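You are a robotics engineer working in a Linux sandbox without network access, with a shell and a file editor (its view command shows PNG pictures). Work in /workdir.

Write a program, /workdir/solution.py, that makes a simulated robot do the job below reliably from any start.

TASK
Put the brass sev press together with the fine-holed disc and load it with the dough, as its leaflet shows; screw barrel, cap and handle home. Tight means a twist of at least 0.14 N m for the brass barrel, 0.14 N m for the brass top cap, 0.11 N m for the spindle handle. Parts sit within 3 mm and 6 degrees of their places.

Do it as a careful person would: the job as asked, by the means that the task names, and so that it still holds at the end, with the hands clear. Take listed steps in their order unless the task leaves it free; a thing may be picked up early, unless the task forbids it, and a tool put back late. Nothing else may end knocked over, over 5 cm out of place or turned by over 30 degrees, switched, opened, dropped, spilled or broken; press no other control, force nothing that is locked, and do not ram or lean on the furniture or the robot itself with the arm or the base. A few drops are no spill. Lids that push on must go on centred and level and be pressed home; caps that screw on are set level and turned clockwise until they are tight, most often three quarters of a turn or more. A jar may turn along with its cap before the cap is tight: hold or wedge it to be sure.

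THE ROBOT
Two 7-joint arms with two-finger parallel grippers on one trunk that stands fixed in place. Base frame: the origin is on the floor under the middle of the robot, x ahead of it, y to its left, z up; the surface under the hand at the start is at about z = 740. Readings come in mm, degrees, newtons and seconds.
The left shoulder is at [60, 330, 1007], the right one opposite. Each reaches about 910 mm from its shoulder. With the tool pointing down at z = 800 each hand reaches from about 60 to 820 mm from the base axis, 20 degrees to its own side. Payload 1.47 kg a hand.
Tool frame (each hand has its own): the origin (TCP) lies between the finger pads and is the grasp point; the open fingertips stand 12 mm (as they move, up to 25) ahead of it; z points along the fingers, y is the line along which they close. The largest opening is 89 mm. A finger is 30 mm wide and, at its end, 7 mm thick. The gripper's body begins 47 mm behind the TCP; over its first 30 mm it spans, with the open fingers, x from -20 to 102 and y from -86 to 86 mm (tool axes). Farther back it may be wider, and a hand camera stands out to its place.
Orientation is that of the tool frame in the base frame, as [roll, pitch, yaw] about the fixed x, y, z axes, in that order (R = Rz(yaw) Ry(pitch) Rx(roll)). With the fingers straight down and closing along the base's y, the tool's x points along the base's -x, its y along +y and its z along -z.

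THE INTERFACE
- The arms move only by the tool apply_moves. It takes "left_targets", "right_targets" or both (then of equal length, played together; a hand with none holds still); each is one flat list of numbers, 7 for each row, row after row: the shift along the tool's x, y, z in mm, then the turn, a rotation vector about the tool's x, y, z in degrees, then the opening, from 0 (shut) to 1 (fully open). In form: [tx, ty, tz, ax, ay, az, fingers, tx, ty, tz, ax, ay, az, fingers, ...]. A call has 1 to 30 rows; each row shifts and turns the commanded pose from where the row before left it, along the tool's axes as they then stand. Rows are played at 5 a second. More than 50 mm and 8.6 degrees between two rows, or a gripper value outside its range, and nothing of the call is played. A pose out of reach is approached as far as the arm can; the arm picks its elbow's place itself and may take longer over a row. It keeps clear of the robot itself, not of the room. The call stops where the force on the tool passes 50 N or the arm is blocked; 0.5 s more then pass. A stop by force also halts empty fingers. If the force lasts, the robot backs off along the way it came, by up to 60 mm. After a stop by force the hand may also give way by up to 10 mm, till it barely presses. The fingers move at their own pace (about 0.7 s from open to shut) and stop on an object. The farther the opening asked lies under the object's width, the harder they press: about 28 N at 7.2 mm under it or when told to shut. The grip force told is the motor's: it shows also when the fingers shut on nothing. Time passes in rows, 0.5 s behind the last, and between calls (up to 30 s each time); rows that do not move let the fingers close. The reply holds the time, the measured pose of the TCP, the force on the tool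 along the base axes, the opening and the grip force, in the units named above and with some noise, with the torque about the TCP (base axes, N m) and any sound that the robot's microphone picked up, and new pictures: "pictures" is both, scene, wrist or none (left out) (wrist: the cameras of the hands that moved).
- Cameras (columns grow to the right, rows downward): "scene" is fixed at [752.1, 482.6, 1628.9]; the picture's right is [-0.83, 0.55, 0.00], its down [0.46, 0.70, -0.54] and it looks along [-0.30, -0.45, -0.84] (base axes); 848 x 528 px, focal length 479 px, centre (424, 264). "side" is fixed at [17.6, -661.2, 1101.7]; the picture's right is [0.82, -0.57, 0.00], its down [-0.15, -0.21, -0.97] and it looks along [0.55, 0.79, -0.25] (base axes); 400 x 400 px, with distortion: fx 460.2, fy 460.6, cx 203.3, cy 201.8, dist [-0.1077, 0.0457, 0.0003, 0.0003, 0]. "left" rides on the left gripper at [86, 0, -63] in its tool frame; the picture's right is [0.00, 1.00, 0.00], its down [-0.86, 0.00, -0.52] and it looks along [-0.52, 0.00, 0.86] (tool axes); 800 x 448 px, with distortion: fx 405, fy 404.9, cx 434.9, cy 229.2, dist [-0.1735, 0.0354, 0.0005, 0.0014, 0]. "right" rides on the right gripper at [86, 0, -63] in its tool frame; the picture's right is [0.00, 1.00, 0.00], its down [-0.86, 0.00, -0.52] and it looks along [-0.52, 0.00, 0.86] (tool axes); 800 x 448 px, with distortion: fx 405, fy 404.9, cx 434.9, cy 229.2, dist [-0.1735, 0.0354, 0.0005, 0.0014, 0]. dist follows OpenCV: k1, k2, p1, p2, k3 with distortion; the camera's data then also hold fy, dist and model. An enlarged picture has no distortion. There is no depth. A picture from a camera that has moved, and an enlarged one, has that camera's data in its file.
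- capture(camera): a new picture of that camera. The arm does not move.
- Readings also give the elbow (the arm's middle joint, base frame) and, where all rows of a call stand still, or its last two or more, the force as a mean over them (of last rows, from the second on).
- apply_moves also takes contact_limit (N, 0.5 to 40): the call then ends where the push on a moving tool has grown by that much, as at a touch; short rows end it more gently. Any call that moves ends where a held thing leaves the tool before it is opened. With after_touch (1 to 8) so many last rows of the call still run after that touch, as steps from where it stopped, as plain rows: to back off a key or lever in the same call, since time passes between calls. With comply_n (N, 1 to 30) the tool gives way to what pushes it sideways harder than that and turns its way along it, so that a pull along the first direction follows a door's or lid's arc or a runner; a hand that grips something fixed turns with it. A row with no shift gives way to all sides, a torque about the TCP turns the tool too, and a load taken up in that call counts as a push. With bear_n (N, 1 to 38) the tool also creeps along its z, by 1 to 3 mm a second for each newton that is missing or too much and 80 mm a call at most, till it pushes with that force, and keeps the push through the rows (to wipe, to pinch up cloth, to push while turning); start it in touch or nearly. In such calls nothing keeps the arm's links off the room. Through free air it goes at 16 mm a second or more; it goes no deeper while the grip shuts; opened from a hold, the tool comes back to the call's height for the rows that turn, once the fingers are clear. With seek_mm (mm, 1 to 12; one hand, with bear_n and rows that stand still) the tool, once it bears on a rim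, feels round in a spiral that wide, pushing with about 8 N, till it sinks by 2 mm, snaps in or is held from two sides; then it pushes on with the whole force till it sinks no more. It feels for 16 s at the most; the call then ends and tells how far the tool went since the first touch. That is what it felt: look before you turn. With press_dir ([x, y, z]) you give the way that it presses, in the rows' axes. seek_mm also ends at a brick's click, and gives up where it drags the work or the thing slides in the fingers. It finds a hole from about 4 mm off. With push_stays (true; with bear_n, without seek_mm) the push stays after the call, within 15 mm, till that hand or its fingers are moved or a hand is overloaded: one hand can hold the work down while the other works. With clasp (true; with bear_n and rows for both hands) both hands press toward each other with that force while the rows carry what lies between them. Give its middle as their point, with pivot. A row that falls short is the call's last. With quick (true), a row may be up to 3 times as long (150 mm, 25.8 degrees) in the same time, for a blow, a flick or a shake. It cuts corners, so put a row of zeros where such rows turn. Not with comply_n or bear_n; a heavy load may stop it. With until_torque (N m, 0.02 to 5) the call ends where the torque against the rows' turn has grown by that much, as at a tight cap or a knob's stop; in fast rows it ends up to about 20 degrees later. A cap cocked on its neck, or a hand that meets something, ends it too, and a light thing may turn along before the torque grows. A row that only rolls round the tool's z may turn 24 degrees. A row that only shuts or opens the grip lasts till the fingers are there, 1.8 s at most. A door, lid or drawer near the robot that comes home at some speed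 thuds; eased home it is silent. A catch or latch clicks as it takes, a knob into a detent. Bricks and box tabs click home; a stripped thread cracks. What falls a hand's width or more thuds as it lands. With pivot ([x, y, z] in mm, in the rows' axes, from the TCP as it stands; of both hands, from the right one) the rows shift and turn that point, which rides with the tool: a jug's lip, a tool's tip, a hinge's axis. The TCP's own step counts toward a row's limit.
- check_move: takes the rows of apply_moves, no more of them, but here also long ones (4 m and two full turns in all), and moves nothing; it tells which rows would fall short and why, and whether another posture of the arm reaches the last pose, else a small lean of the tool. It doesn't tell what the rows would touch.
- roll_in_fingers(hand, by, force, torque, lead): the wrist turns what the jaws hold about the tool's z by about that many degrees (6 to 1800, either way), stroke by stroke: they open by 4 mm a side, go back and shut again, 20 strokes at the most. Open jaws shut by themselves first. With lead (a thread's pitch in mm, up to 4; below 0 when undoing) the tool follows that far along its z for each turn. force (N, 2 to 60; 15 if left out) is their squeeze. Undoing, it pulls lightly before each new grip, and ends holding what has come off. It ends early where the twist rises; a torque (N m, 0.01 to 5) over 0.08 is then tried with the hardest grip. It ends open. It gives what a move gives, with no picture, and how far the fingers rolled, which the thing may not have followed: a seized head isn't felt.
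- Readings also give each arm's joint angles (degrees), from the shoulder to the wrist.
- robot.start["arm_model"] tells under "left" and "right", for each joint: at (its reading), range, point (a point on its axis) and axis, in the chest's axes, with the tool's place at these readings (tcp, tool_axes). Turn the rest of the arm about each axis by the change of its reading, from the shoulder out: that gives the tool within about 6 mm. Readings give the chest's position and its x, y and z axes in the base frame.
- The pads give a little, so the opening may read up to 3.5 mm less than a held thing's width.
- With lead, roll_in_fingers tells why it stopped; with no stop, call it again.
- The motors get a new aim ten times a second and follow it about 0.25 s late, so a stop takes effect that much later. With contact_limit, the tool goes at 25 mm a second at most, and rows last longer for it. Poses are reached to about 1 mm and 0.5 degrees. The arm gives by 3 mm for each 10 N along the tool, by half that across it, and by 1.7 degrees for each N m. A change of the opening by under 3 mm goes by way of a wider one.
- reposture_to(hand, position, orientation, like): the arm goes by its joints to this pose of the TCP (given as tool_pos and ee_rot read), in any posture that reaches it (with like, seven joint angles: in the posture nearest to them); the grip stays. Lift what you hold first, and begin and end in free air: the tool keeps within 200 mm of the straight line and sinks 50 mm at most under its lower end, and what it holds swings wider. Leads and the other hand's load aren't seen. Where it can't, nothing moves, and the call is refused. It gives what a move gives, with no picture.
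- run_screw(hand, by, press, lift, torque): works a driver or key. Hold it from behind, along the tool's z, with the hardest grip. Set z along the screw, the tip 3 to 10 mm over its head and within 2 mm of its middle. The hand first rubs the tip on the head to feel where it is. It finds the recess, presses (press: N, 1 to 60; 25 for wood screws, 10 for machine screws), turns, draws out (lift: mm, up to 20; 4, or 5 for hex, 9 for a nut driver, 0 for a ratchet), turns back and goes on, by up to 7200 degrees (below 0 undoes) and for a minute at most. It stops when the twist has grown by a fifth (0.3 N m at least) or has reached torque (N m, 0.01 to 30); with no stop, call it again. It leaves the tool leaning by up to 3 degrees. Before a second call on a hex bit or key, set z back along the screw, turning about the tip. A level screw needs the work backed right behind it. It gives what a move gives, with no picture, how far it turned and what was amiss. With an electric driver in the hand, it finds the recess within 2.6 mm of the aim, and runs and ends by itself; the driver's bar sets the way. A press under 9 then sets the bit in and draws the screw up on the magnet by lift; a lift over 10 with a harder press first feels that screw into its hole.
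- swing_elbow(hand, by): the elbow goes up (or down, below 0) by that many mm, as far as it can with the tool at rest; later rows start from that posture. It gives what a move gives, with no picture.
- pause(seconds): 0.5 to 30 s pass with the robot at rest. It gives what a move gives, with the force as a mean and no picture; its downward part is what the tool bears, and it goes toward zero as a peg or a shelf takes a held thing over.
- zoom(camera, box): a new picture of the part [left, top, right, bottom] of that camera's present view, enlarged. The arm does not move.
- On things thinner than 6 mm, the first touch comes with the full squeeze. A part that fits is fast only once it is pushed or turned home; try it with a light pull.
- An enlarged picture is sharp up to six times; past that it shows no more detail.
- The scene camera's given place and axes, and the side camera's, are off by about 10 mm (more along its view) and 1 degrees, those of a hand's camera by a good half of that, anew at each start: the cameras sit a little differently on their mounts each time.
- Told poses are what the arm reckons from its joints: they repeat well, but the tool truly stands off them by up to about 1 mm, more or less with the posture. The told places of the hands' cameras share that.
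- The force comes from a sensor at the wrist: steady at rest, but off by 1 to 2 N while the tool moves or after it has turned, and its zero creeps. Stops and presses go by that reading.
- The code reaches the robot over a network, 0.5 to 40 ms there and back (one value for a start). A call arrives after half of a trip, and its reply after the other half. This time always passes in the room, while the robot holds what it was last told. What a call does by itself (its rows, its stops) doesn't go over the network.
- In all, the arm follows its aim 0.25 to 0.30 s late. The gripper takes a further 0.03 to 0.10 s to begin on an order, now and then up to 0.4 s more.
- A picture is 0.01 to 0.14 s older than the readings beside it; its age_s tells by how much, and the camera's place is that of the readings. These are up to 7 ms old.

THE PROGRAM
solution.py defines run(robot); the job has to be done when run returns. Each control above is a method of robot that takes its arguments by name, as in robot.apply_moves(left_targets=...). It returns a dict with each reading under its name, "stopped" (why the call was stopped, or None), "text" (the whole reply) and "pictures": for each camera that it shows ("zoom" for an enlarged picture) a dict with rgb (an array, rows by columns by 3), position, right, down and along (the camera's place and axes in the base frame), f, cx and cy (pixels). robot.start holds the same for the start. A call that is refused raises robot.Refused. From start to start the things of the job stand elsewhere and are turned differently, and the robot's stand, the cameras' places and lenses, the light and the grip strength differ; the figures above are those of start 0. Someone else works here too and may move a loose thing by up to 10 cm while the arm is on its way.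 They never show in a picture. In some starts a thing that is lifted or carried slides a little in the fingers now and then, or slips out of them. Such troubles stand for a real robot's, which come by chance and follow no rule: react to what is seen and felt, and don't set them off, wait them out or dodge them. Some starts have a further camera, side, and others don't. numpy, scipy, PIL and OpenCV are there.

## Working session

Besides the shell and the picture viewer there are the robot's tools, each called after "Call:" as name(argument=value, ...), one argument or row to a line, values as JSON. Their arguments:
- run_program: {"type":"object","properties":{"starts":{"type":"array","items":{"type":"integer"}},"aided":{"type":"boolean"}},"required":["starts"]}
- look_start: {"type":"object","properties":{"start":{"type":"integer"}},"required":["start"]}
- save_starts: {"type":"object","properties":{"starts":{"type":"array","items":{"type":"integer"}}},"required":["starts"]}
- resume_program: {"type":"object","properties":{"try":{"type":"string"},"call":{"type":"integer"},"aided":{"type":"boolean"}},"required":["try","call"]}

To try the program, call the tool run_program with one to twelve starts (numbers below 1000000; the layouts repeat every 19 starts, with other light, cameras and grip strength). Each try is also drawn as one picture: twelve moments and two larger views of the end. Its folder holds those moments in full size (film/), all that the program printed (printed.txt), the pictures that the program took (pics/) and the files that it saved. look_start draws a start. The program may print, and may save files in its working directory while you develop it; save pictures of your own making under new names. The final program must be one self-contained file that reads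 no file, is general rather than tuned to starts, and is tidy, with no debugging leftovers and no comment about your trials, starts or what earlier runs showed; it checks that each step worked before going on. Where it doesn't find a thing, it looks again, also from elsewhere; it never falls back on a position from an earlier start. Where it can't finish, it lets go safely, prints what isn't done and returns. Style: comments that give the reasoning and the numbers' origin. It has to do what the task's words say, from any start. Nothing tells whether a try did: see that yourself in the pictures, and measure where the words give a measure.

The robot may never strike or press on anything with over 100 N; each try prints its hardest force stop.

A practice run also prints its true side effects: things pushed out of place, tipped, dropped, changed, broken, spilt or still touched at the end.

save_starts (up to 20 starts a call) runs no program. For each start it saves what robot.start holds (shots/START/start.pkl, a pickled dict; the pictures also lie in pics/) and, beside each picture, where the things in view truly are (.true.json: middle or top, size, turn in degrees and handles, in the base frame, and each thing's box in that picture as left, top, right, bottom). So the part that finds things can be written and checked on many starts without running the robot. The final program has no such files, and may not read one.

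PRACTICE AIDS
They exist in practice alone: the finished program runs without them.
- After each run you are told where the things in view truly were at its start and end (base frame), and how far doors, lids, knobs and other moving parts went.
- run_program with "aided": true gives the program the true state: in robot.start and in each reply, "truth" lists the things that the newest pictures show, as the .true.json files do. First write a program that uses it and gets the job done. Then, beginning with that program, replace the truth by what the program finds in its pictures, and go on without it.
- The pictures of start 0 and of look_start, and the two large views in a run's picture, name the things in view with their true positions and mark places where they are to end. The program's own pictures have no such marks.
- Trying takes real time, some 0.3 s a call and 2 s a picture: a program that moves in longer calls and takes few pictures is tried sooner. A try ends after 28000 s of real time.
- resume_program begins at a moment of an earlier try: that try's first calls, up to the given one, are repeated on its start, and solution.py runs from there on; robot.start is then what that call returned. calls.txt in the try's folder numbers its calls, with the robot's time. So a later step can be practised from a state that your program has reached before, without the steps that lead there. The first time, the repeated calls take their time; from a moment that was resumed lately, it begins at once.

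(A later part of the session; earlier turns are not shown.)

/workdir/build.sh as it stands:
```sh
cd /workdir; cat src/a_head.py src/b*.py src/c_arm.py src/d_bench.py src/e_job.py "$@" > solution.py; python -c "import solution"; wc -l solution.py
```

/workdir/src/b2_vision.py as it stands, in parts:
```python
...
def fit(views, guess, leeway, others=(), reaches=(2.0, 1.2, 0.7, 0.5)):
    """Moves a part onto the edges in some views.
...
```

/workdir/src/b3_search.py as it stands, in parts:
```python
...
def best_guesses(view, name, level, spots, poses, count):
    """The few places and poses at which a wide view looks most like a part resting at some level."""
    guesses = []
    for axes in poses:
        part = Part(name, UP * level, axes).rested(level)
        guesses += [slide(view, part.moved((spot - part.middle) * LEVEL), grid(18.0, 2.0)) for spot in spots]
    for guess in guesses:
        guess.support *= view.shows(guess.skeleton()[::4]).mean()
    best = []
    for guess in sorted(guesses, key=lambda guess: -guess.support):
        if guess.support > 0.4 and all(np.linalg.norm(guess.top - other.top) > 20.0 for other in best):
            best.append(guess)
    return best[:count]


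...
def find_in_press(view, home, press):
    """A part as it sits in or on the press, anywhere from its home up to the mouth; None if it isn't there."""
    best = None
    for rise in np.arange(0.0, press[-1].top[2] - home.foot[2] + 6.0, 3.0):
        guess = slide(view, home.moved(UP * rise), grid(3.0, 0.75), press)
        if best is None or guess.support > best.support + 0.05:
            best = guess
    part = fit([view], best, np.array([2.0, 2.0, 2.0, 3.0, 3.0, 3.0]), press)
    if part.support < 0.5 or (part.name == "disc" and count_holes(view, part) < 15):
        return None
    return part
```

```bash
cd /workdir && cat src/e_job.py dev/trace.py
```

```text
# ----------------------------------------------------------------------------
# Putting the press together
# ----------------------------------------------------------------------------

# How high over its foot the fingertips take a part, its width there, and the opening
# asked for: the thin disc and the soft dough get about half the full squeeze. On the
# barrel the tips are just over its collar and on the cap just over its lid, so that
# they can bear on these.
Grip = namedtuple("Grip", "tips width opening")
GRIPS = {"disc": Grip(-2.5, 49.0, 43.0), "barrel": Grip(83.0, 50.0, 0.0), "dough": Grip(49.0, 40.0, 35.0),
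         "piston": Grip(16.5, 14.0, 0.0), "cap": Grip(18.0, 22.0, 0.0), "handle": Grip(82.0, 16.0, 0.0)}

# A thread's turns and pitch, the twist that the task calls tight, and the pushes with
# which it is run in and tightened. The ring slips on the block at about 0.008 N m for
# each newton on it, which also keeps a thread from being overdone. The handle has no
# shoulder to bear on and slides through the fingers above some 15 N.
Thread = namedtuple("Thread", "turns pitch tight push last_push")
THREADS = {"barrel": Thread(2, 2.0, 0.14, 26.0, 35.0), "cap": Thread(2, 2.0, 0.14, 24.0, 33.0),
           "handle": Thread(6, 1.5, 0.11, 10.0, 14.0)}


class Job(Bench):
    """The leaflet's steps."""

    def hold(self, part):
        self.in_hand = Part(part.name, (part.foot - self.arm.position) @ self.arm.axes, self.arm.axes.T @ part.axes)

    def held(self):
        return Part(self.in_hand.name, self.arm.position + self.arm.axes @ self.in_hand.foot,
                    self.arm.axes @ self.in_hand.axes)

    def release(self, opening):
        self.arm.ease()
        self.arm.grip(opening)
        self.in_hand = None

    @staticmethod
    def grip_pose(part):
        """Where the TCP goes to take a part, and the tool's backward direction there."""
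        grip = GRIPS[part.name]
        back = part.up if part.tilt > 4.0 else UP
        return part.at(grip.tips + 4.0) + back * (tip_reach(grip.width) - 4.0), back

    @staticmethod
    def bar_headings(arm, handle):
        """The two headings at which the handle's bar passes between the fingers."""
        heading = wrap(azimuth(handle.axes[:, 0]) - arm.bearing(handle.top))
        return [heading, wrap(heading + 180.0)]

    def hover_over(self, name):
        """Brings the nearer hand over a loose part and makes sure of it. Returns the part."""
        for _ in range(4):
            if name not in self.loose:
                self.search_for(name)
            part = self.loose[name]
            self.use(min(self.arms, key=lambda arm: np.linalg.norm(part.middle - arm.shoulder)))
            arm = self.arm
            position, back = self.grip_pose(part) if part.tilt < 40.0 else (part.middle, UP)
            headings = range(-120, 121, 10)
            if name == "handle":
                headings = [heading for heading in self.bar_headings(arm, part) if abs(heading) < 130]
            heading = self.clearest_heading(position, GRIPS[name].width + 20.0, name, back, 60.0, headings)
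            hover = position + back * max(TRAVEL_HEIGHT - position[2], 50.0) / back[2]
            arm.rise(TRAVEL_HEIGHT)
            arm.opening = FULL_OPENING
            arm.move(hover, heading + arm.bearing(position) - arm.bearing(hover), back)
            seen = self.confirm(part, 16.0, 20.0)
            if seen is None:
                del self.loose[name]
                continue
            self.loose[name] = seen
            if np.linalg.norm(seen.middle - part.middle) < 12.0 and angle_between(seen.up, part.up) < 8.0:
                return seen
        raise Trouble(f"the {name} isn't found again where it was seen")

    def close_on(self, part):
        grip = GRIPS[part.name]
        self.arm.grip(grip.opening)
        if not self.arm.holds(grip.width):
            raise Trouble(f"the fingers shut to {self.arm.width:.0f} mm on the {part.name}")
        self.hold(part)

    def pick(self, part):
        """Takes a part from the hand's place over it."""
        arm, name = self.arm, part.name
        arm.grip(GRIPS[name].width + 22.0 if name != "handle" else 50.0)
        position, back = self.grip_pose(part)
        arm.move(position + back * ((arm.position - position) @ back), back=back)
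        if arm.feel_to(position + back * 5.0, back):
            self.loose.clear()
            raise Trouble(f"the hand touched something on its way down to the {name}")
        seen = self.confirm(part, 5.0)
        if seen is None or np.linalg.norm(seen.middle - part.middle) > 7.0:
            raise Trouble(f"the {name} is no longer between the fingers")
        position = self.grip_pose(seen)[0]
        arm.settle_at(position + back * 3.0, back)
        arm.feel_to(position, back)
        self.close_on(seen)
        del self.loose[name]

    def carry(self, foot):
        """Lifts the held part clear of what may be in its way and takes it, upright, to a place."""
        arm, part = self.arm, self.held()
        # A thing may have been moved by 100 mm since it was seen; the gripper is 60 mm wide of its axis.
        path = np.linspace(part.foot, foot, 20)
        tops = [thing.skeleton()[:, 2].max() for thing in self.things()
                if np.linalg.norm((path - thing.middle) * LEVEL, axis=1).min() < 160.0]
        clear = max(foot[2], max(tops, default=0.0) + 12.0)
        arm.rise(arm.position[2] + clear - part.skeleton()[:, 2].min())
        position = foot + UP * self.in_hand.foot[2]
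        unturned = arm.heading + arm.bearing(arm.position) - arm.bearing(position)
        heading = self.clearest_heading(position - UP * 15.0, arm.width, "press", near=unturned)
        arm.move(position + UP * (clear - foot[2]), heading)
        if clear > foot[2] + 2.0 and arm.feel_to(position):
            raise Trouble(f"the {part.name} touched something before it reached the press")

    def measure_fit(self):
        """Measures the held part and the press under it in one picture."""
        guess, press = self.held(), self.press()
        view = self.arm.zoom(guess, 8.0, press[-1].top + grid(30.0, 30.0))
        part = recognise(view, guess, 4.0)
        if part.support < SURE + 0.05:
            part = max(part, recognise(view, guess, 14.0, 30.0), key=lambda each: each.support)
        if part.support < SURE - 0.1 or not self.arm.holds(GRIPS[part.name].width):
            raise Trouble(f"the {part.name} isn't seen in the fingers")
        self.hold(part)
        return self.track_press(view, [part])

    def track_press(self, view, others=()):
        """Corrects the press's place by a close view. Returns whether the view shows it."""
        *lower, upper = self.press()
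        others = [*others, *lower]
        upper = fit([view], slide(view, upper, grid(7.0, 0.7), others), np.array([2.0, 2.0, 0.1, 0, 0, 0]), others)
        # Half hidden and in the hand's shadow, it shows fewer edges than a part in the open.
        if upper.support > 0.45:
            self.base = at_height(upper.foot, self.base[2])
        return upper.support > 0.45

    def bring_to_press(self):
        """Holds the part 14 mm over the press, from where the camera sees the mouth under it."""
        for _ in range(3):
            self.carry(self.press()[-1].top + UP * 14.0)
            if self.measure_fit():
                return
            self.find_press()
        raise Trouble("the press isn't seen under the hand")

    def lower_into(self, mouth, depth):
        """Lowers the held part upright into a mouth. Returns whether it went in that deep."""
        arm, part = self.arm, self.held()
        # A tilt under 1.2 degrees is within the error of measuring it.
        righting = swing(part.up, UP) if part.tilt > 1.2 else np.eye(3)
        back, position = righting @ arm.back, mouth + righting @ (arm.position - part.foot)
        arm.settle_at(position + UP * 3.0, back)
        arm.feel_to(at_height(arm.position, position[2] - depth), back, speed=12.0, limit=3.0)
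        if arm.position[2] < position[2] - depth + 3.0:
            return True
        arm.rise(position[2] + 14.0)
        return False

    def insert(self):
        """Sets the held part on its thread, or lets it drop the last bit where the fingers can't follow."""
        name = self.in_hand.name
        # If it catches on the rim, it is measured anew and tried a little to each side.
        for attempt in range(9):
            mouth = self.press()[-1].top
            if name in THREADS:
                depth = mouth[2] - self.at_home(name).foot[2] - THREADS[name].turns * THREADS[name].pitch + 1.0
            else:
                depth = self.in_hand.foot[2] - tip_reach(self.arm.width) - 1.5
            if self.lower_into(mouth + level_direction(137.5 * attempt) * 0.55 * np.sqrt(attempt), depth):
                break
            if not self.measure_fit():
                self.bring_to_press()
        else:
            raise Trouble(f"the {name} catches on the rim")
        if name not in THREADS:
            self.release(self.arm.width + 12.0)

    def inspect(self, name):
        """Looks down on the press. Returns the named part as it sits in or on it, or None."""
        arm = self.arm
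        place = self.press()[-1].top + UP * (105.0 if name in ("barrel", "handle") else 70.0)
        place[2] = max(place[2], TRAVEL_HEIGHT)
        arm.rise(place[2])
        arm.opening = FULL_OPENING
        # With the camera nearly overhead it sees down into the barrel.
        arm.move(place - unit(arm.axes[:, 0] * LEVEL) * (45.0 if name in ("dough", "piston") else 0.0))
        home = self.at_home(name)
        view = arm.zoom(self.press()[-1], 12.0, home.skeleton())
        return find_in_press(view, home, self.press())

    def regrip(self, name):
        """Lets go of a part on its thread, turns the hand back and takes hold again."""
        arm, grip = self.arm, GRIPS[name]
        part = self.let_go_of_thread() if self.in_hand else self.loose.pop(name)
        turn = 135.0 - arm.wrist
        if name == "handle":
            turn -= (arm.heading + turn - self.bar_headings(arm, part)[0]) % 180.0
        arm.roll(-turn)
        part = self.confirm(part, 5.0)
        if part is None:
            raise Trouble(f"the {name} isn't seen on its thread")
        self.base = at_height(part.middle, self.base[2])
        position = self.grip_pose(part)[0]
        arm.settle_at(position + UP * 3.0)
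        arm.feel_to(position)
        self.close_on(part)

    def let_go_of_thread(self):
        """Opens the hand and lifts it off the shoulder that it bore on. Returns the part."""
        arm, part = self.arm, self.held()
        # The handle's bar needs the full opening to pass between the fingers.
        self.release(FULL_OPENING if part.name == "handle" else arm.width + 16.0)
        arm.rise(arm.position[2] + 8.0)
        part = self.confirm(part, 8.0)
        if part is None:
            raise Trouble("the part that was turned isn't seen on its thread")
        return part

    def screw_home(self, name):
        arm, thread = self.arm, THREADS[name]
        turned, best_twist, tightenings = 0.0, 0.0, 0
        while tightenings < 5:
            if self.in_hand is None or arm.wrist < -115.0:
                self.regrip(name)
            # The torque's zero wanders as the wrist turns, so it is watched over short turns only.
            before = arm.heading
            resisted = arm.twist(self.held().middle, min(58.0, arm.wrist + 130.0), thread.push,
                                 until_torque=0.85 * thread.tight)
            turned += before - arm.heading
            if not resisted and turned < thread.turns * 360.0 + 30.0:
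                continue
            tightenings += 1
            arm.bear([arm.row()] * 4, thread.last_push)
            for _ in range(2):
                arm.twist(self.held().middle, 6.0, thread.last_push, step=1.5)
            loaded = arm.reading("moment")[2]
            self.loose[name] = part = self.let_go_of_thread()
            best_twist = max(best_twist, loaded - arm.reading("moment")[2])
            proud = part.foot[2] - self.at_home(name).foot[2]
            # A quarter more than is asked covers the error of the reading.
            if proud < 2.0 and best_twist >= thread.tight * (1.25 if tightenings < 3 else 1.0):
                self.base = at_height(part.middle, self.base[2])
                del self.loose[name]
                print(f"The {name} is home, twisted with {best_twist:.2f} N m.")
                return
        raise Trouble(f"the {name} stands {proud:.1f} mm proud after a twist of {best_twist:.2f} N m")

    def sits_right(self, part):
        """Whether a part lies in its place or, if it is screwed in, on its thread."""
        if part is None:
            return False
        thread = THREADS.get(part.name)
        offset = part.foot - self.at_home(part.name).foot
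        return part.tilt < 5.0 and offset[2] < 2.5 + (thread.turns * thread.pitch if thread else 0.0)

    def install(self, name, retry):
        """One step of the leaflet."""
        if retry:
            # A part that slipped over the press may well have fallen into it.
            part = self.inspect(name)
            if part:
                self.loose[name] = part
        if not retry or not self.sits_right(part):
            part = self.hover_over(name)
            if part.tilt > 40.0:
                raise Trouble(f"the {name} lies on its side")
            self.pick(part)
            self.bring_to_press()
            self.insert()
            if name not in THREADS and not self.sits_right(self.inspect(name)):
                raise Trouble(f"the {name} isn't seen to lie in its place")
        if name in THREADS:
            self.screw_home(name)
        else:
            self.loose.pop(name, None)
            print(f"The {name} is in.")
        self.built.append(name)

    def free_hand(self):
        """Leaves whatever the working hand holds in a safe place, and lifts the hand clear."""
        arm = self.arm
        arm.ease()
        self.release(min(arm.width + 12.0, FULL_OPENING))
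        arm.rise(max(TRAVEL_HEIGHT, min(arm.position[2] + 30.0, SURVEY_HEIGHT - 20.0)))

    def build(self):
        self.get_ready()
        for name in STEPS:
            for attempt in range(6):
                try:
                    self.install(name, retry=attempt > 0)
                    break
                except Trouble as trouble:
                    print(f"Trying the {name} again: {trouble}")
                    self.free_hand()
            else:
                raise Trouble(f"the {name} could not be put in")

    def withdraw(self):
        if self.arm:
            self.free_hand()
            self.park(self.arm)


def run(robot):
    job = Job(robot)
    for stage in (job.build, job.withdraw):
        try:
            stage()
        except Trouble as trouble:
            print(f"Stopped: {trouble}.")
    left = [name for name in STEPS if name not in job.built]
    print(f"Not done: {', '.join(left)}." if left else "The press is put together and loaded.")


# ---- development tracing (not part of the final program) ----
import pickle as _pk, time as _time, traceback as _tb, builtins as _bi
_T=[]; _TR={}; _N=[0]; _J=[None]; _V=[]
_KEY=dict(disc='fine',handle='spindle')
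def _f(x):
    if isinstance(x,Part): return '%s%s t%.0f s%.2f%s'%(x.name,_f(x.foot),x.tilt,x.support,_err(x))
    if isinstance(x,np.ndarray): return '['+','.join('%.1f'%v for v in x.ravel())+']'
    if isinstance(x,float): return '%.2f'%x
    if isinstance(x,(list,tuple)): return '('+' '.join(map(_f,x))+')'
    if isinstance(x,(View,Arm)): return ''
    return str(x)
def _err(p):
    t=[t for k,t in _TR.items() if _KEY.get(p.name,p.name) in k]
    return ' e'+_f(p.middle-t[0]['centre']) if t else ''
def _log(*a): _T.append('%d %.0fs '%(_N[0],_J[0].rig.readings['clock'] if _J[0] else 0)+' '.join(map(_f,a)))
def print(*a): _log('>>',*a)
_call=Rig.call
def _c(self,control,**k):
    _N[0]+=1; r=_call(self,control,**k)
    for t in r.get('truth',[]): _TR[t['name']]=t
    if r.get('pictures') and _J[0] and _J[0].arm:
        a=_J[0].arm; _V.append(dict(n=_N[0],position=a.position,axes=a.axes,width=a.width,mount=a.mount.copy(),pic={k:v for k,v in list(r['pictures'].values())[0].items() if k!='rgb'}))
    if 'sound' in r.get('text','') or r.get('sound'): _log('SOUND',r.get('sound') or [l for l in r['text'].split('\n') if 'sound' in l])
    return r
Rig.call=_c
_S={}
def _state(j): return dict(loose={k:(p.foot,p.axes) for k,p in j.loose.items()},others=[(p.name,p.foot) for p in j.others],base=j.base,built=list(j.built),mounts=[a.mount for a in j.arms],arm=j.arms.index(j.arm),board=(j.board.middle,j.board.sides,j.board.half_size),opening=j.arm.opening,in_hand=j.in_hand and (j.in_hand.name,j.in_hand.foot,j.in_hand.axes))
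def _wrap(cls,name,show=None,save=False):
    fn=getattr(cls,name)
    def w(self,*a,**k):
        if isinstance(self,Job): _J[0]=self
        if save: _S[_N[0]]=_state(self); _log('--',name,*a)
        r=fn(self,*a,**k)
        if show: _log(name,*show(self,r,*a))
        return r
    setattr(cls,name,w)
_R=[]
_rec=recognise
def recognise(view,guess,reach,lean=0.0,others=()):
    p=_rec(view,guess,reach,lean,others); _R.append((_N[0],(guess.name,guess.foot,guess.axes),reach,lean,[(o.name,o.foot,o.axes) for o in others],(p.name,p.foot,p.axes)))
    _log('  rec',p); return p
_wrap(Job,'build')
_wrap(Job,'calibrate',lambda s,r:(s.arm.side,s.arm.mount,s.at_home('ring')))
_wrap(Job,'get_ready',lambda s,r:(list(s.loose.values()),[o.name for o in s.others]))
for _n in('install','bring_to_press','screw_home','stand_up','search_for'):
    if hasattr(Job,_n): _wrap(Job,_n,save=True)
_wrap(Job,'close_on',lambda s,r,p:(s.arm.side,s.arm.width,s.in_hand.foot,'w%.0f'%s.arm.wrist))
_wrap(Job,'measure_fit',lambda s,r:(r,s.in_hand.foot,s.at_home('ring')))
_wrap(Job,'lower_into',lambda s,r,m,d:(r,s.arm.position,d))
_wrap(Job,'inspect',lambda s,r,n:(r,))
_wrap(Arm,'twist',lambda s,r,*a:(r,s.position,'w%.0f'%s.wrist,s.reading('force'),float(s.reading('moment')[2])))
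_run=run
def run(robot):
    t0=_time.process_time()
    try: _run(robot)
    except Exception: _log('>> CRASH',_tb.format_exc()[-900:])
    _log('>> cpu %.0f'%(_time.process_time()-t0))
    open('trace.txt','w').write('\n'.join(_T)+'\n'); _pk.dump(dict(views=_V,states=_S,recs=_R),open('trace.pkl','wb'))
```

```bash
cd /workdir && nproc && python - <<'E'
import re
s=open('src/b3_search.py').read()
s=s.replace("if guess.support > 0.4 and all","if guess.support > 0.35 and all")
s=s.replace("""    part = fit([view], best, np.array([2.0, 2.0, 2.0, 3.0, 3.0, 3.0]), press)
    if part.support < 0.5 or""","""    part = fit([view], best, np.array([2.0, 2.0, 2.0, 1.0, 1.0, 1.0]), press)
    if part.support < 0.58 or""")
open('src/b3_search.py','w').write(s)
E
sh build.sh dev/trace.py; cat dev/t7.py | head -50; cat dev/vis.py; cat dev/logs.py
```

```text
2
1403 solution.py
from geo import *
from collections import defaultdict
HOME = {"ring": 0.0, "disc": 8.0, "barrel": 10.8, "dough": 9.5, "piston": 69.3, "cap": 94.0, "handle": 99.0}
ORDER=list(HOME); S=defaultdict(list)
spins=[Rotation.from_euler("z", spin, degrees=True).as_matrix() for spin in range(4, 180, 10)]
for run in RUNS[3:]:
    L=load(run)
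    E=[e for e in L if e['tag']=='survey'][:2]; V=[mkview(e,M[run,e['side']]) for e in E]; b=Board()
    for v in V: b.add(v)
    G=best_guesses(V[0],'handle',750,spots_in(V[0],b,802,40),spins,3); p=true_part(E[0],'handle')
    S['handle'].append('/'.join('%s%d'%('*' if np.linalg.norm(g.middle-p.middle)<10 else '',g.support*100) for g in G))
    for e in L:
        w=e['tag'].split()
        if w[0]!='after': continue
        n=NAME[w[1]]; v=mkview(e,M[run,e['side']]); i=ORDER.index(n)
        for k,lab in ((i,'there'),(i+1,'absent')):
            if k>6: continue
            top=[x for x in ORDER[:i+1] if x in('ring','barrel','cap')][-1]; base=at_height(recognise(v,true_part(e,top),3).top,764)
            home=Part(ORDER[k],base+UP*HOME[ORDER[k]],true_part(e,ORDER[k]).axes)
            q=find_in_press(v,home,[Part(x,base+UP*HOME[x]) for x in ORDER[:k] if x in('ring','barrel','cap')])
            S[ORDER[k],lab].append('-' if q is None else '%d:%.0f,%.0f'%(q.support*100,q.foot[2]-home.foot[2],q.tilt))
for k,v in S.items(): print(k,*v)
import types,time
from logs import *
for f in sorted(glob.glob('/workdir/src/[ab]*.py')): exec(open(f).read())
np.set_printoptions(precision=2,suppress=True,linewidth=170)
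KEY=dict(ring='ring',disc='fine',barrel='barrel',dough='dough',piston='piston',cap='cap',handle='spindle')
NAME={v:k for k,v in KEY.items()}
def mkview(e,mount=np.zeros(6)):
    return View(e['pic'],types.SimpleNamespace(position=e['pos'],axes=e['axes'],width=e['width'],mount=np.array(mount,float)))
def tr(e,n): return [t for k,t in e['truth'].items() if KEY.get(n,n) in k][0]
def true_part(e,n):
    t=tr(e,n); p=Part(n,[0,0,0],Rotation.from_euler('z',t['yaw'],degrees=True).as_matrix()); return p.moved(np.array(t['centre'])-p.middle)
def draw(v,parts,crop=True,up=1):
    im=cv2.resize(v.rgb,None,fx=up,fy=up,interpolation=cv2.INTER_CUBIC); U=[]
    for p,c in zip(parts,[(255,0,255),(0,255,0),(0,255,255),(255,0,0)]*9):
        pts,_=p.outline(v,[q for q in parts if q is not p]); uv=(v.project(pts)+.5)*up-.5; U.append(uv)
        for u in uv: cv2.circle(im,tuple(np.round(u*16).astype(int)),16,c,-1,cv2.LINE_AA,4)
    if crop and len(U[0]):
        c=(U[0].min(0)+U[0].max(0))/2; h=np.ptp(U[0],axis=0).max()*.56
        im=cv2.getRectSubPix(im,(int(2*h),int(2*h)),tuple(c))
    return im
import pickle,cv2,numpy as np,glob
def load(run):
    L=pickle.load(open(glob.glob(f'/workdir/runs/{run}/**/log.pkl',recursive=True)[0],'rb'))
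    for e in L: e['pic']['rgb']=cv2.imdecode(e['pic']['rgb'],1); e['run']=run
    return L
def sheet(ims,name,cols=4,w=400,labels=None):
    out=[]
    for i,im in enumerate(ims):
        im=cv2.resize(im,(w,int(round(im.shape[0]*w/im.shape[1]))),interpolation=cv2.INTER_AREA)
        if labels: cv2.putText(im,str(labels[i]),(3,14),0,.45,(255,255,255),1,cv2.LINE_AA)
        out.append(im)
    h=max(i.shape[0] for i in out)
    out=[np.pad(i,((0,h-i.shape[0]),(0,0),(0,0))) for i in out]
    while len(out)%cols: out.append(out[0]*0)
    cv2.imwrite('/workdir/my/'+name,np.vstack([np.hstack(out[i:i+cols]) for i in range(0,len(out),cols)])[...,::-1])
```

Call:
run_program(
  starts=[1,2,5,6],
  aided=true,
)

```text
start 1: the program ran to its end; ended at 561 s after 322 calls; force stops 0; side effects: none; picture: runs/020_start1/film.png
truly, at the start (base frame, mm): brass foot ring middle [554.0, 25.0, 775.0], turned 151.0 degrees; fine-holed disc middle [532.0, 258.0, 763.0], turned -90.0 degrees; gram dough roll middle [564.0, 129.0, 780.0], turned 11.0 degrees; brass piston middle [486.0, -276.0, 762.0], turned -144.0 degrees; brass barrel middle [648.0, 137.0, 797.0], turned 168.0 degrees; brass top cap middle [693.0, -109.0, 760.0], turned -47.0 degrees; spindle handle middle [583.0, -252.0, 802.0], turned -90.0 degrees; star disc middle [442.0, 257.0, 763.0], turned -90.0 degrees; slotted disc middle [487.0, 168.0, 763.0], turned -90.0 degrees; blue board middle [512.0, 8.0, 760.0], turned -90.0 degrees; sev press leaflet middle [828.0, 226.0, 873.0], turned -99.0 degrees
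truly, at the end (base frame, mm): brass foot ring middle [552.0, 28.0, 775.0], turned 148.0 degrees; fine-holed disc middle [553.0, 29.0, 773.0], turned -55.0 degrees; gram dough roll middle [551.0, 29.0, 804.0], turned 6.0 degrees; brass piston middle [547.0, 32.0, 847.0], turned -112.0 degrees; brass barrel middle [552.0, 28.0, 822.0], turned 161.0 degrees; brass top cap middle [693.0, -109.0, 760.0], turned -47.0 degrees; spindle handle middle [583.0, -252.0, 802.0], turned -90.0 degrees; star disc middle [442.0, 257.0, 763.0], turned -90.0 degrees; slotted disc middle [487.0, 168.0, 763.0], turned -90.0 degrees; saffron napkin middle [583.0, -512.0, 760.0], its own corners [[673.0, -438.0, 741.0], [564.0, -467.0, 741.0], [514.0, -500.0, 741.0], [633.0, -579.0, 744.0]], 23% lying open

start 2: the program ran to its end; ended at 675 s after 456 calls; force stops 0; side effects: none; picture: runs/020_start2/film.png
truly, at the start (base frame, mm): brass foot ring middle [509.0, -27.0, 775.0], turned 174.0 degrees; fine-holed disc middle [485.0, 250.0, 763.0], turned -90.0 degrees; gram dough roll middle [405.0, -233.0, 780.0], turned 55.0 degrees; brass piston middle [614.0, -197.0, 762.0], turned 127.0 degrees; brass barrel middle [600.0, 101.0, 797.0], turned -116.0 degrees; brass top cap middle [331.0, 48.0, 763.0], turned -123.0 degrees; spindle handle middle [535.0, -260.0, 802.0], turned -90.0 degrees; slotted disc middle [440.0, 160.0, 763.0], turned -90.0 degrees; star disc middle [395.0, 250.0, 763.0], turned -90.0 degrees; blue board middle [465.0, 0.0, 760.0], turned -90.0 degrees; saffron napkin middle [533.0, -512.0, 760.0], its own corners [[623.0, -437.0, 741.0], [514.0, -467.0, 741.0], [464.0, -500.0, 741.0], [584.0, -579.0, 744.0]], 23% lying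 open; sev press leaflet middle [814.0, 176.0, 873.0], turned -70.0 degrees
truly, at the end (base frame, mm): brass foot ring middle [504.0, -20.0, 775.0], turned 169.0 degrees; fine-holed disc middle [504.0, -21.0, 773.0], turned -95.0 degrees; gram dough roll middle [503.0, -19.0, 804.0], turned 44.0 degrees; brass piston middle [504.0, -19.0, 847.0], turned 118.0 degrees; brass barrel middle [504.0, -20.0, 822.0], turned -116.0 degrees; brass top cap middle [504.0, -20.0, 871.0], turned -137.0 degrees; spindle handle middle [504.0, -20.0, 914.0], turned -97.0 degrees; star disc middle [395.0, 250.0, 763.0], turned -90.0 degrees; slotted disc middle [440.0, 160.0, 763.0], turned -90.0 degrees; saffron napkin middle [533.0, -512.0, 760.0], its own corners [[623.0, -437.0, 741.0], [514.0, -467.0, 741.0], [464.0, -500.0, 741.0], [584.0, -579.0, 744.0]], 23% lying open

start 5: the program ran to its end; ended at 804 s after 519 calls; force stops 0; side effects: none; picture: runs/020_start5/film.png
truly, at the start (base frame, mm): brass foot ring middle [552.0, 27.0, 775.0], turned -5.0 degrees; fine-holed disc middle [535.0, 250.0, 763.0], turned -90.0 degrees; gram dough roll middle [646.0, 57.0, 780.0], turned 113.0 degrees; brass piston middle [653.0, -134.0, 762.0], turned 50.0 degrees; brass barrel middle [418.0, 96.0, 797.0], turned -77.0 degrees; brass top cap middle [473.0, -155.0, 763.0], turned -33.0 degrees; spindle handle middle [585.0, -260.0, 802.0], turned -90.0 degrees; star disc middle [445.0, 250.0, 763.0], turned -90.0 degrees; slotted disc middle [490.0, 160.0, 763.0], turned -90.0 degrees; blue board middle [515.0, 0.0, 760.0], turned -90.0 degrees; saffron napkin middle [583.0, -512.0, 760.0], its own corners [[673.0, -437.0, 741.0], [564.0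, -467.0, 741.0], [514.0, -500.0, 741.0], [634.0, -579.0, 744.0]], 23% lying open
truly, at the end (base frame, mm): brass foot ring middle [549.0, 29.0, 775.0], turned 7.0 degrees; fine-holed disc middle [549.0, 29.0, 773.0], turned -83.0 degrees; gram dough roll middle [549.0, 28.0, 804.0], turned 116.0 degrees; brass piston middle [550.0, 28.0, 847.0], turned 48.0 degrees; brass barrel middle [549.0, 29.0, 822.0], turned -67.0 degrees; brass top cap middle [549.0, 29.0, 871.0], turned -23.0 degrees; spindle handle middle [549.0, 29.0, 914.0], turned -85.0 degrees; star disc middle [445.0, 250.0, 763.0], turned -90.0 degrees; slotted disc middle [490.0, 160.0, 763.0], turned -90.0 degrees; saffron napkin middle [583.0, -512.0, 760.0], its own corners [[673.0, -437.0, 741.0], [564.0, -467.0, 741.0], [514.0, -500.0, 741.0], [634.0, -579.0, 744.0]], 23% lying open

start 6: the program ran to its end; ended at 1050 s after 523 calls; force stops 0; side effects: none; picture: runs/020_start6/film.png
truly, at the start (base frame, mm): brass foot ring middle [455.0, 80.0, 775.0], turned 139.0 degrees; fine-holed disc middle [415.0, 316.0, 763.0], turned -88.0 degrees; gram dough roll middle [564.0, -117.0, 780.0], turned 48.0 degrees; brass piston middle [464.0, -102.0, 762.0], turned -169.0 degrees; brass barrel middle [285.0, 20.0, 797.0], turned -164.0 degrees; brass top cap middle [283.0, 202.0, 763.0], turned -137.0 degrees; spindle handle middle [482.0, -192.0, 802.0], turned -88.0 degrees; blue board middle [403.0, 66.0, 760.0], turned -88.0 degrees; slotted disc middle [373.0, 225.0, 763.0], turned -88.0 degrees; star disc middle [325.0, 313.0, 763.0], turned -88.0 degrees; sev press leaflet middle [790.0, 136.0, 873.0], turned -77.0 degrees; saffron napkin middle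 [483.0, -462.0, 760.0], its own corners [[573.0, -387.0, 741.0], [464.0, -417.0, 741.0], [414.0, -450.0, 741.0], [534.0, -529.0, 744.0]], 23% lying open
truly, at the end (base frame, mm): brass foot ring middle [452.0, 84.0, 775.0], turned 138.0 degrees; fine-holed disc middle [452.0, 84.0, 773.0], turned -89.0 degrees; gram dough roll middle [453.0, 83.0, 804.0], turned 51.0 degrees; brass piston middle [451.0, 84.0, 847.0], turned -167.0 degrees; brass barrel middle [452.0, 84.0, 822.0], turned -161.0 degrees; brass top cap middle [452.0, 84.0, 871.0], turned -140.0 degrees; spindle handle middle [452.0, 84.0, 914.0], turned -89.0 degrees; star disc middle [325.0, 313.0, 763.0], turned -88.0 degrees; slotted disc middle [373.0, 225.0, 763.0], turned -88.0 degrees; saffron napkin middle [483.0, -462.0, 760.0], its own corners [[573.0, -387.0, 741.0], [464.0, -417.0, 741.0], [414.0, -450.0, 741.0], [534.0, -529.0, 744.0]], 23% lying open
```

```bash
cd /workdir; ls runs/020_start1; for s in 1 2 5 6; do echo == $s; grep -E '>>|get_ready|calibrate|-- install|SOUND' $(find runs/020_start$s -name trace.txt) | cut -c1-330; done
```

```text
calls.txt
film
film.png
pics
printed.txt
solution.py
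trace.pkl
trace.txt
== 1
22 43s calibrate right [4.2,-1.3,0.1,-0.5,0.3,-0.9] ring[554.0,25.4,764.0] t0 s0.00 e[0.0,0.4,0.0]
54 103s calibrate left [-4.2,-4.2,-5.1,0.0,0.1,0.7] ring[554.2,24.9,764.2] t0 s0.00 e[0.2,-0.1,0.2]
59 109s get_ready (disc[529.4,260.6,763.7] t1 s0.99 e[-2.6,2.6,1.5] dough[562.5,130.3,751.8] t0 s0.83 e[-1.5,1.2,1.8] barrel[647.1,140.6,750.7] t0 s0.90 e[-0.9,3.3,0.6] cap[690.6,-106.6,746.8] t16 s0.92 e[1.1,2.4,-0.7] piston[485.3,-274.4,747.8] t0 s0.97 e[-0.6,1.5,-2.0] handle[582.9,-250.2,750.5] t1 s0.67 e[-0.2,1.3,0.6]) (stan
59 109s -- install disc
79 137s >> Trying the disc again: the disc isn't seen to lie in its place
81 139s -- install disc
96 157s >> Trying the disc again: the fingers shut to 42 mm on the disc
98 160s -- install disc
100 161s >> The disc is in.
100 161s -- install barrel
169 249s >> The barrel is home, twisted with 0.42 N m.
169 249s -- install dough
194 289s >> The dough is in.
194 289s -- install piston
207 313s >> Trying the piston again: stopped in row 11 (right hand): the held thing left the tool; the commanded pose is now the measured one
209 315s -- install piston
267 444s >> Trying the piston again: the piston isn't found again where it was seen
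269 446s -- install piston
299 533s >> Trying the piston again: the piston lies on its side
301 535s -- install piston
305 541s >> Trying the piston again: the piston lies on its side
307 543s -- install piston
311 548s >> Trying the piston again: the piston lies on its side
313 550s -- install piston
317 554s >> Trying the piston again: the piston lies on its side
319 556s >> Stopped: the piston could not be put in.
322 561s >> Not done: piston, cap, handle.
322 561s >> cpu 241
== 2
21 37s calibrate right [2.4,2.0,3.9,0.4,-0.3,-0.3] ring[508.5,-26.7,763.9] t0 s0.00 e[-0.5,0.3,-0.1]
51 98s calibrate left [2.1,1.1,5.0,0.1,-0.2,0.2] ring[508.6,-27.6,764.2] t0 s0.00 e[-0.4,-0.6,0.2]
56 104s get_ready (disc[483.9,251.1,761.5] t0 s0.98 e[-1.1,1.1,-0.8] cap[329.9,48.4,748.0] t0 s0.98 e[-1.2,0.5,-2.0] barrel[600.3,102.8,749.3] t0 s0.89 e[0.1,1.9,-0.8] dough[404.2,-232.3,747.9] t0 s0.79 e[-0.9,0.8,-2.1] piston[615.7,-193.8,746.7] t0 s0.95 e[1.6,3.2,-3.1] handle[535.0,-259.2,749.8] t0 s0.67 e[-0.2,0.6,-0.1]) (dis
56 104s -- install disc
76 134s >> The disc is in.
76 134s -- install barrel
93 154s >> Trying the barrel again: the barrel isn't seen in the fingers
95 157s -- install barrel
149 229s >> The barrel is home, twisted with 0.39 N m.
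149 229s -- install dough
178 276s >> The dough is in.
178 276s -- install piston
198 304s >> The piston is in.
198 304s -- install cap
264 400s >> The cap is home, twisted with 0.45 N m.
264 400s -- install handle
453 670s >> The handle is home, twisted with 0.20 N m.
456 675s >> The press is put together and loaded.
456 675s >> cpu 56
== 5
23 44s calibrate right [5.7,-3.5,-10.8,0.3,-0.0,-0.1] ring[552.1,27.1,764.3] t0 s0.00 e[0.1,0.1,0.3]
53 99s calibrate left [1.8,0.7,0.0,-0.8,-0.8,0.0] ring[552.0,26.9,764.2] t0 s0.00 e[0.0,-0.1,0.2]
58 119s get_ready (disc[534.9,252.0,763.0] t0 s0.99 e[-0.1,2.0,0.7] cap[472.8,-154.6,748.6] t0 s0.93 e[-0.1,0.3,-1.4] barrel[417.4,97.8,750.0] t0 s0.88 e[-0.6,1.6,-0.1] dough[646.1,57.6,751.1] t0 s0.81 e[0.1,0.4,1.1] piston[655.1,-132.9,747.1] t0 s0.92 e[2.0,1.0,-2.7]) (disc disc)
58 119s -- install disc
83 159s >> The disc is in.
83 159s -- install barrel
89 166s >> Trying the barrel again: the barrel is no longer between the fingers
91 169s -- install barrel
158 253s >> The barrel is home, twisted with 0.44 N m.
158 253s -- install dough
182 290s >> The dough is in.
182 290s -- install piston
216 335s >> The piston is in.
216 335s -- install cap
288 429s >> The cap is home, twisted with 0.44 N m.
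288 429s -- install handle
515 793s >> The handle is home, twisted with 0.19 N m.
519 804s >> The press is put together and loaded.
519 804s >> cpu 190
== 6
22 42s calibrate right [-1.8,-1.4,-7.1,-0.5,-0.3,-0.8] ring[454.5,81.6,764.6] t0 s0.00 e[-0.5,1.6,0.6]
54 104s calibrate left [2.1,-1.3,-2.9,0.3,-0.4,0.3] ring[455.4,80.7,764.8] t0 s0.00 e[0.4,0.7,0.8]
59 124s get_ready (disc[413.1,319.3,764.1] t1 s0.98 e[-1.9,3.3,1.9] barrel[284.4,21.5,749.7] t0 s0.88 e[-0.6,1.2,-0.4] cap[281.6,204.4,750.7] t0 s0.95 e[-1.4,2.3,0.7] dough[563.8,-114.3,751.7] t0 s0.83 e[-0.2,2.5,1.7] piston[463.8,-98.3,749.6] t1 s0.90 e[-0.2,3.6,-0.2]) (disc disc)
59 124s -- install disc
82 161s >> The disc is in.
82 161s -- install barrel
148 246s >> The barrel is home, twisted with 0.25 N m.
148 246s -- install dough
177 296s >> The dough is in.
177 296s -- install piston
217 340s >> The piston is in.
217 340s -- install cap
284 436s >> The cap is home, twisted with 0.24 N m.
284 436s -- install handle
519 1040s >> The handle is home, twisted with 0.19 N m.
523 1050s >> The press is put together and loaded.
523 1050s >> cpu 560
```

```bash
cd /workdir && awk '$1>=59 && $1<=100' runs/020_start1/trace.txt | cut -c1-170 | tail -n +2; echo; awk '$1>=194 && $1<=232' runs/020_start1/trace.txt | cut -c1-170; ls runs/020_start1/pics | head -5; ls runs/020_start1/pics | wc -l;  head -3 runs/020_start1/calls.txt | cut -c1-200
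```

```text
59 109s -- install disc
61 112s   rec disc[530.9,256.4,759.2] t1 s1.00 e[-1.1,-1.6,-3.1]
65 120s   rec disc[530.8,257.0,762.0] t0 s1.00 e[-1.2,-1.0,-0.3]
69 124s close_on left 48.60 [-0.1,-0.0,20.6] w51
69 124s -- bring_to_press
73 131s   rec disc[553.5,25.2,800.2] t1 s0.95 e[-0.5,-0.8,-0.0]
73 131s measure_fit True [0.1,-0.2,20.3] ring[554.1,25.0,764.2] t0 s0.00 e[0.1,-0.0,0.2]
75 133s lower_into True [554.0,24.2,810.9] -4.05
79 137s inspect disc[554.4,27.9,790.8] t0 s0.99 e[0.4,2.9,18.5]
79 137s >> Trying the disc again: the disc isn't seen to lie in its place
81 139s -- install disc
83 140s inspect disc[554.4,27.7,790.7] t0 s0.99 e[0.4,2.7,18.5]
85 143s   rec disc[558.4,27.0,795.5] t3 s0.96 e[4.4,2.0,23.3]
89 150s   rec disc[563.9,29.5,798.1] t3 s0.74 e[9.9,4.5,25.8]
96 157s >> Trying the disc again: the fingers shut to 42 mm on the disc
98 160s -- install disc
100 161s inspect disc[556.5,25.7,772.0] t0 s0.94 e[2.5,0.7,-0.2]
100 161s >> The disc is in.
100 161s -- install barrel

194 289s inspect dough[552.8,29.0,773.9] t1 s0.91 e[0.5,0.8,-0.1]
194 289s >> The dough is in.
194 289s -- install piston
197 295s   rec piston[485.2,-275.3,748.9] t0 s0.95 e[-0.8,0.6,-0.9]
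201 304s   rec piston[485.3,-275.1,750.0] t0 s0.95 e[-0.6,0.9,0.2]
205 308s close_on right 13.60 [-0.1,0.3,41.6] w-36
205 308s -- bring_to_press
207 313s >> Trying the piston again: stopped in row 11 (right hand): the held thing left the tool; the commanded pose is now the measured one
209 315s -- install piston
211 316s inspect None
211 316s -- search_for piston
213 316s   rec piston[479.5,171.5,751.6] t25 s0.36 e[-62.9,137.5,-84.3]
214 316s   rec piston[478.0,172.4,748.6] t24 s0.39 e[-64.2,139.4,-87.3]
215 316s   rec piston[483.2,170.6,755.3] t45 s0.36 e[-60.2,130.8,-83.1]
216 316s   rec piston[554.0,321.9,755.1] t37 s0.40 e[7.0,297.3,-82.2]
217 316s   rec piston[377.4,316.5,758.4] t37 s0.40 e[-169.6,291.9,-78.9]
218 316s   rec piston[453.8,234.4,783.9] t81 s0.50 e[-99.0,212.9,-61.3]
219 316s   rec piston[495.1,152.8,779.9] t96 s0.64 e[-58.0,131.3,-68.4]
220 316s   rec piston[538.5,30.4,785.4] t85 s0.09 e[-10.7,-13.6,-60.5]
221 316s   rec piston[496.8,149.7,787.5] t102 s0.70 e[-56.1,128.1,-62.1]
224 353s   rec piston[504.9,166.8,789.8] t124 s0.28 e[-49.2,142.0,-64.1]
224 353s -- search_for piston
226 353s   rec piston[491.0,171.8,777.1] t16 s0.59 e[-52.8,140.5,-58.1]
227 353s   rec piston[443.9,260.7,761.9] t23 s0.29 e[-99.6,225.4,-73.9]
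228 353s   rec piston[489.7,171.3,774.9] t17 s0.50 e[-53.8,140.2,-60.4]
229 353s   rec piston[442.1,256.1,762.6] t29 s0.35 e[-99.0,224.5,-73.7]
230 353s   rec piston[491.5,170.2,775.6] t22 s0.59 e[-53.0,142.1,-60.1]
231 353s   rec piston[451.7,254.2,779.5] t36 s0.35 e[-88.4,220.6,-57.6]
232 353s   rec piston[526.9,-182.2,755.9] t37 s0.21 e[-23.5,-220.7,-81.4]
000_left.json
000_left.png
000_right.json
000_right.png
000_scene.json
280
1 7.0 s apply_moves
2 11.8 s apply_moves
3 18.4 s apply_moves
```

```bash
cd /workdir && awk '$1>=76 && $1<=150' runs/020_start2/trace.txt | cut -c1-150; echo; awk '$1>=264 && $1<=320' runs/020_start2/trace.txt | cut -c1-150;  awk '$1>=425' runs/020_start2/trace.txt | cut -c1-150
```

```text
76 134s inspect disc[511.1,-27.0,772.5] t1 s0.90 e[1.1,1.0,0.2]
76 134s >> The disc is in.
76 134s -- install barrel
78 136s   rec barrel[599.4,100.3,750.0] t0 s0.86 e[-0.5,-0.7,-0.1]
82 142s   rec barrel[599.7,100.6,750.6] t0 s0.88 e[-0.2,-0.4,0.5]
90 151s close_on left 49.20 [-1.0,-1.1,105.8] w58
90 151s -- bring_to_press
93 154s   rec barrel[508.7,-27.9,797.3] t1 s0.47 e[0.3,0.5,1.2]
93 154s   rec barrel[471.6,-55.3,801.5] t30 s0.46 e[-18.3,-14.3,-0.6]
93 154s >> Trying the barrel again: the barrel isn't seen in the fingers
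95 157s -- install barrel
97 159s inspect barrel[508.7,-27.6,779.3] t0 s0.90 e[-0.1,-0.5,0.2]
97 159s -- screw_home barrel
99 160s   rec barrel[508.7,-27.8,779.4] t0 s0.88 e[-0.3,-0.6,0.3]
104 168s close_on left 49.60 [-0.5,0.2,105.5] w132
106 171s twist False [508.8,-27.5,881.1] w78 [-3.7,3.9,27.7] 0.03
107 173s twist False [508.9,-27.5,880.8] w23 [-2.8,2.4,27.2] 0.02
108 175s twist False [509.1,-27.4,880.5] w-32 [-1.1,2.7,27.5] 0.03
109 177s twist False [509.2,-27.3,880.5] w-87 [0.8,-0.8,26.7] 0.02
110 179s twist False [509.2,-27.6,880.3] w-127 [1.8,-2.1,27.7] 0.03
114 182s   rec barrel[507.1,-26.1,778.4] t0 s0.87 e[-1.1,0.2,0.3]
116 186s   rec barrel[506.9,-26.1,777.8] t0 s0.82 e[-1.0,0.1,-0.3]
121 191s close_on left 49.90 [-0.8,-0.2,105.6] w121
123 194s twist False [507.1,-25.9,879.4] w66 [-3.0,2.4,26.3] 0.03
124 196s twist False [507.1,-26.1,879.0] w11 [-3.4,4.0,28.3] 0.03
125 198s twist False [507.3,-26.0,878.7] w-44 [-1.6,0.2,26.5] 0.04
126 200s twist False [507.6,-26.0,878.4] w-98 [0.4,-1.7,27.8] 0.03
127 201s twist False [507.6,-26.2,878.3] w-127 [2.7,-2.8,26.0] 0.03
131 205s   rec barrel[504.9,-24.6,776.9] t0 s0.89 e[-1.3,-0.4,0.8]
133 208s   rec barrel[505.1,-24.7,777.0] t0 s0.87 e[-0.8,-0.6,0.9]
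138 213s close_on left 49.60 [-0.2,-0.2,105.8] w120
140 217s twist False [505.4,-24.5,878.1] w66 [-4.4,3.0,28.2] 0.02
141 219s twist False [505.4,-24.5,877.7] w10 [-3.2,1.9,27.1] 0.01
142 221s twist True [505.6,-24.1,877.6] w-37 [-0.9,1.1,0.2] 0.00
144 224s twist False [505.5,-24.0,877.4] w-42 [-4.9,4.2,37.2] 0.25
145 225s twist False [505.6,-24.8,877.3] w-48 [-2.4,0.6,35.8] 0.39
149 229s   rec barrel[504.4,-24.7,775.9] t0 s0.87 e[-0.9,-0.7,0.8]
149 229s >> The barrel is home, twisted with 0.39 N m.
149 229s -- install dough

264 400s   rec cap[502.9,-23.8,858.6] t0 s0.85 e[-1.2,0.2,0.6]
264 400s >> The cap is home, twisted with 0.45 N m.
264 400s -- install handle
270 421s   rec handle[533.7,-259.2,750.4] t1 s0.83 e[-0.8,0.8,0.5]
274 427s   rec handle[534.4,-259.4,749.9] t0 s0.77 e[-0.5,0.6,0.0]
277 430s close_on right 16.10 [-0.4,-0.6,107.1] w75
277 430s -- bring_to_press
280 435s   rec handle[501.7,-24.5,897.6] t1 s0.75 e[-0.9,-0.1,-0.3]
280 435s measure_fit True [-1.3,-0.6,107.2] ring[502.9,-23.6,764.2] t0 s0.00 e[-1.1,0.4,0.2]
283 440s lower_into True [504.0,-22.8,978.0] 13.00
283 440s -- screw_home handle
285 443s twist False [504.8,-23.2,977.4] w-14 [-1.6,-0.1,7.5] 0.00
286 445s twist False [504.9,-23.9,977.0] w-71 [-1.9,0.0,9.1] 0.00
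287 447s twist False [503.9,-23.9,976.9] w-128 [-2.0,-0.5,7.7] 0.03
291 451s   rec handle[502.7,-23.5,870.8] t0 s0.84 e[-0.4,0.2,1.0]
293 454s   rec handle[502.9,-23.1,870.3] t0 s0.84 e[-0.1,0.9,0.4]
297 458s close_on right 16.10 [-0.4,-0.1,107.0] w50
299 462s twist False [504.0,-23.0,976.8] w-6 [-1.8,-0.7,10.6] 0.01
300 464s twist False [504.3,-23.4,976.4] w-63 [-1.1,-1.9,9.7] 0.01
301 466s twist False [503.5,-23.5,976.3] w-120 [-1.5,-2.0,10.7] 0.02
305 470s   rec handle[502.7,-23.2,869.2] t0 s0.85 e[-0.4,-0.5,0.4]
307 473s   rec handle[502.8,-24.1,869.7] t1 s0.85 e[-0.2,-0.5,0.8]
311 477s close_on right 16.10 [-0.5,-0.7,106.8] w57
313 481s twist False [503.8,-23.0,976.1] w1 [-2.0,0.1,9.0] 0.02
314 483s twist False [503.1,-23.6,975.8] w-56 [0.0,0.9,9.0] 0.01
315 485s twist False [503.1,-23.6,975.5] w-113 [-0.1,-0.1,9.7] 0.02
316 486s twist False [503.0,-23.5,975.4] w-130 [0.2,-0.6,10.0] 0.03
320 490s   rec handle[503.1,-22.8,868.7] t1 s0.84 e[-0.1,-0.3,0.9]
425 631s   rec handle[503.0,-23.8,863.5] t1 s0.83 e[-0.9,-0.3,0.6]
428 634s close_on right 16.10 [-0.2,-0.8,106.7] w54
430 637s twist False [503.3,-23.1,969.8] w-3 [-1.9,0.9,9.2] 0.01
431 639s twist False [503.2,-22.6,969.5] w-60 [-1.0,0.5,10.5] 0.00
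432 641s twist False [503.7,-22.3,969.4] w-118 [-1.3,-0.2,10.4] 0.02
436 646s   rec handle[503.5,-22.3,862.9] t0 s0.83 e[-0.7,0.4,0.0]
438 649s   rec handle[503.2,-22.5,862.9] t0 s0.82 e[-0.7,0.6,0.1]
441 652s close_on right 16.10 [-0.2,-0.2,106.5] w60
443 655s twist False [503.4,-22.3,969.0] w3 [0.4,-1.2,9.5] -0.01
444 657s twist False [503.7,-21.9,968.9] w-55 [-0.2,-1.4,9.8] 0.00
445 659s twist False [504.6,-22.1,968.6] w-111 [-1.4,-1.5,9.9] 0.06
446 661s twist True [503.8,-21.7,968.2] w-125 [0.2,-0.5,0.0] -0.08
448 664s twist False [503.4,-19.6,968.0] w-130 [-2.6,-0.6,13.4] 0.12
449 665s twist False [503.2,-19.6,967.9] w-136 [-0.9,0.1,12.8] 0.19
453 670s   rec handle[503.2,-19.3,862.1] t0 s0.77 e[-1.0,0.5,0.2]
453 670s >> The handle is home, twisted with 0.20 N m.
456 675s >> The press is put together and loaded.
456 675s >> cpu 56
```

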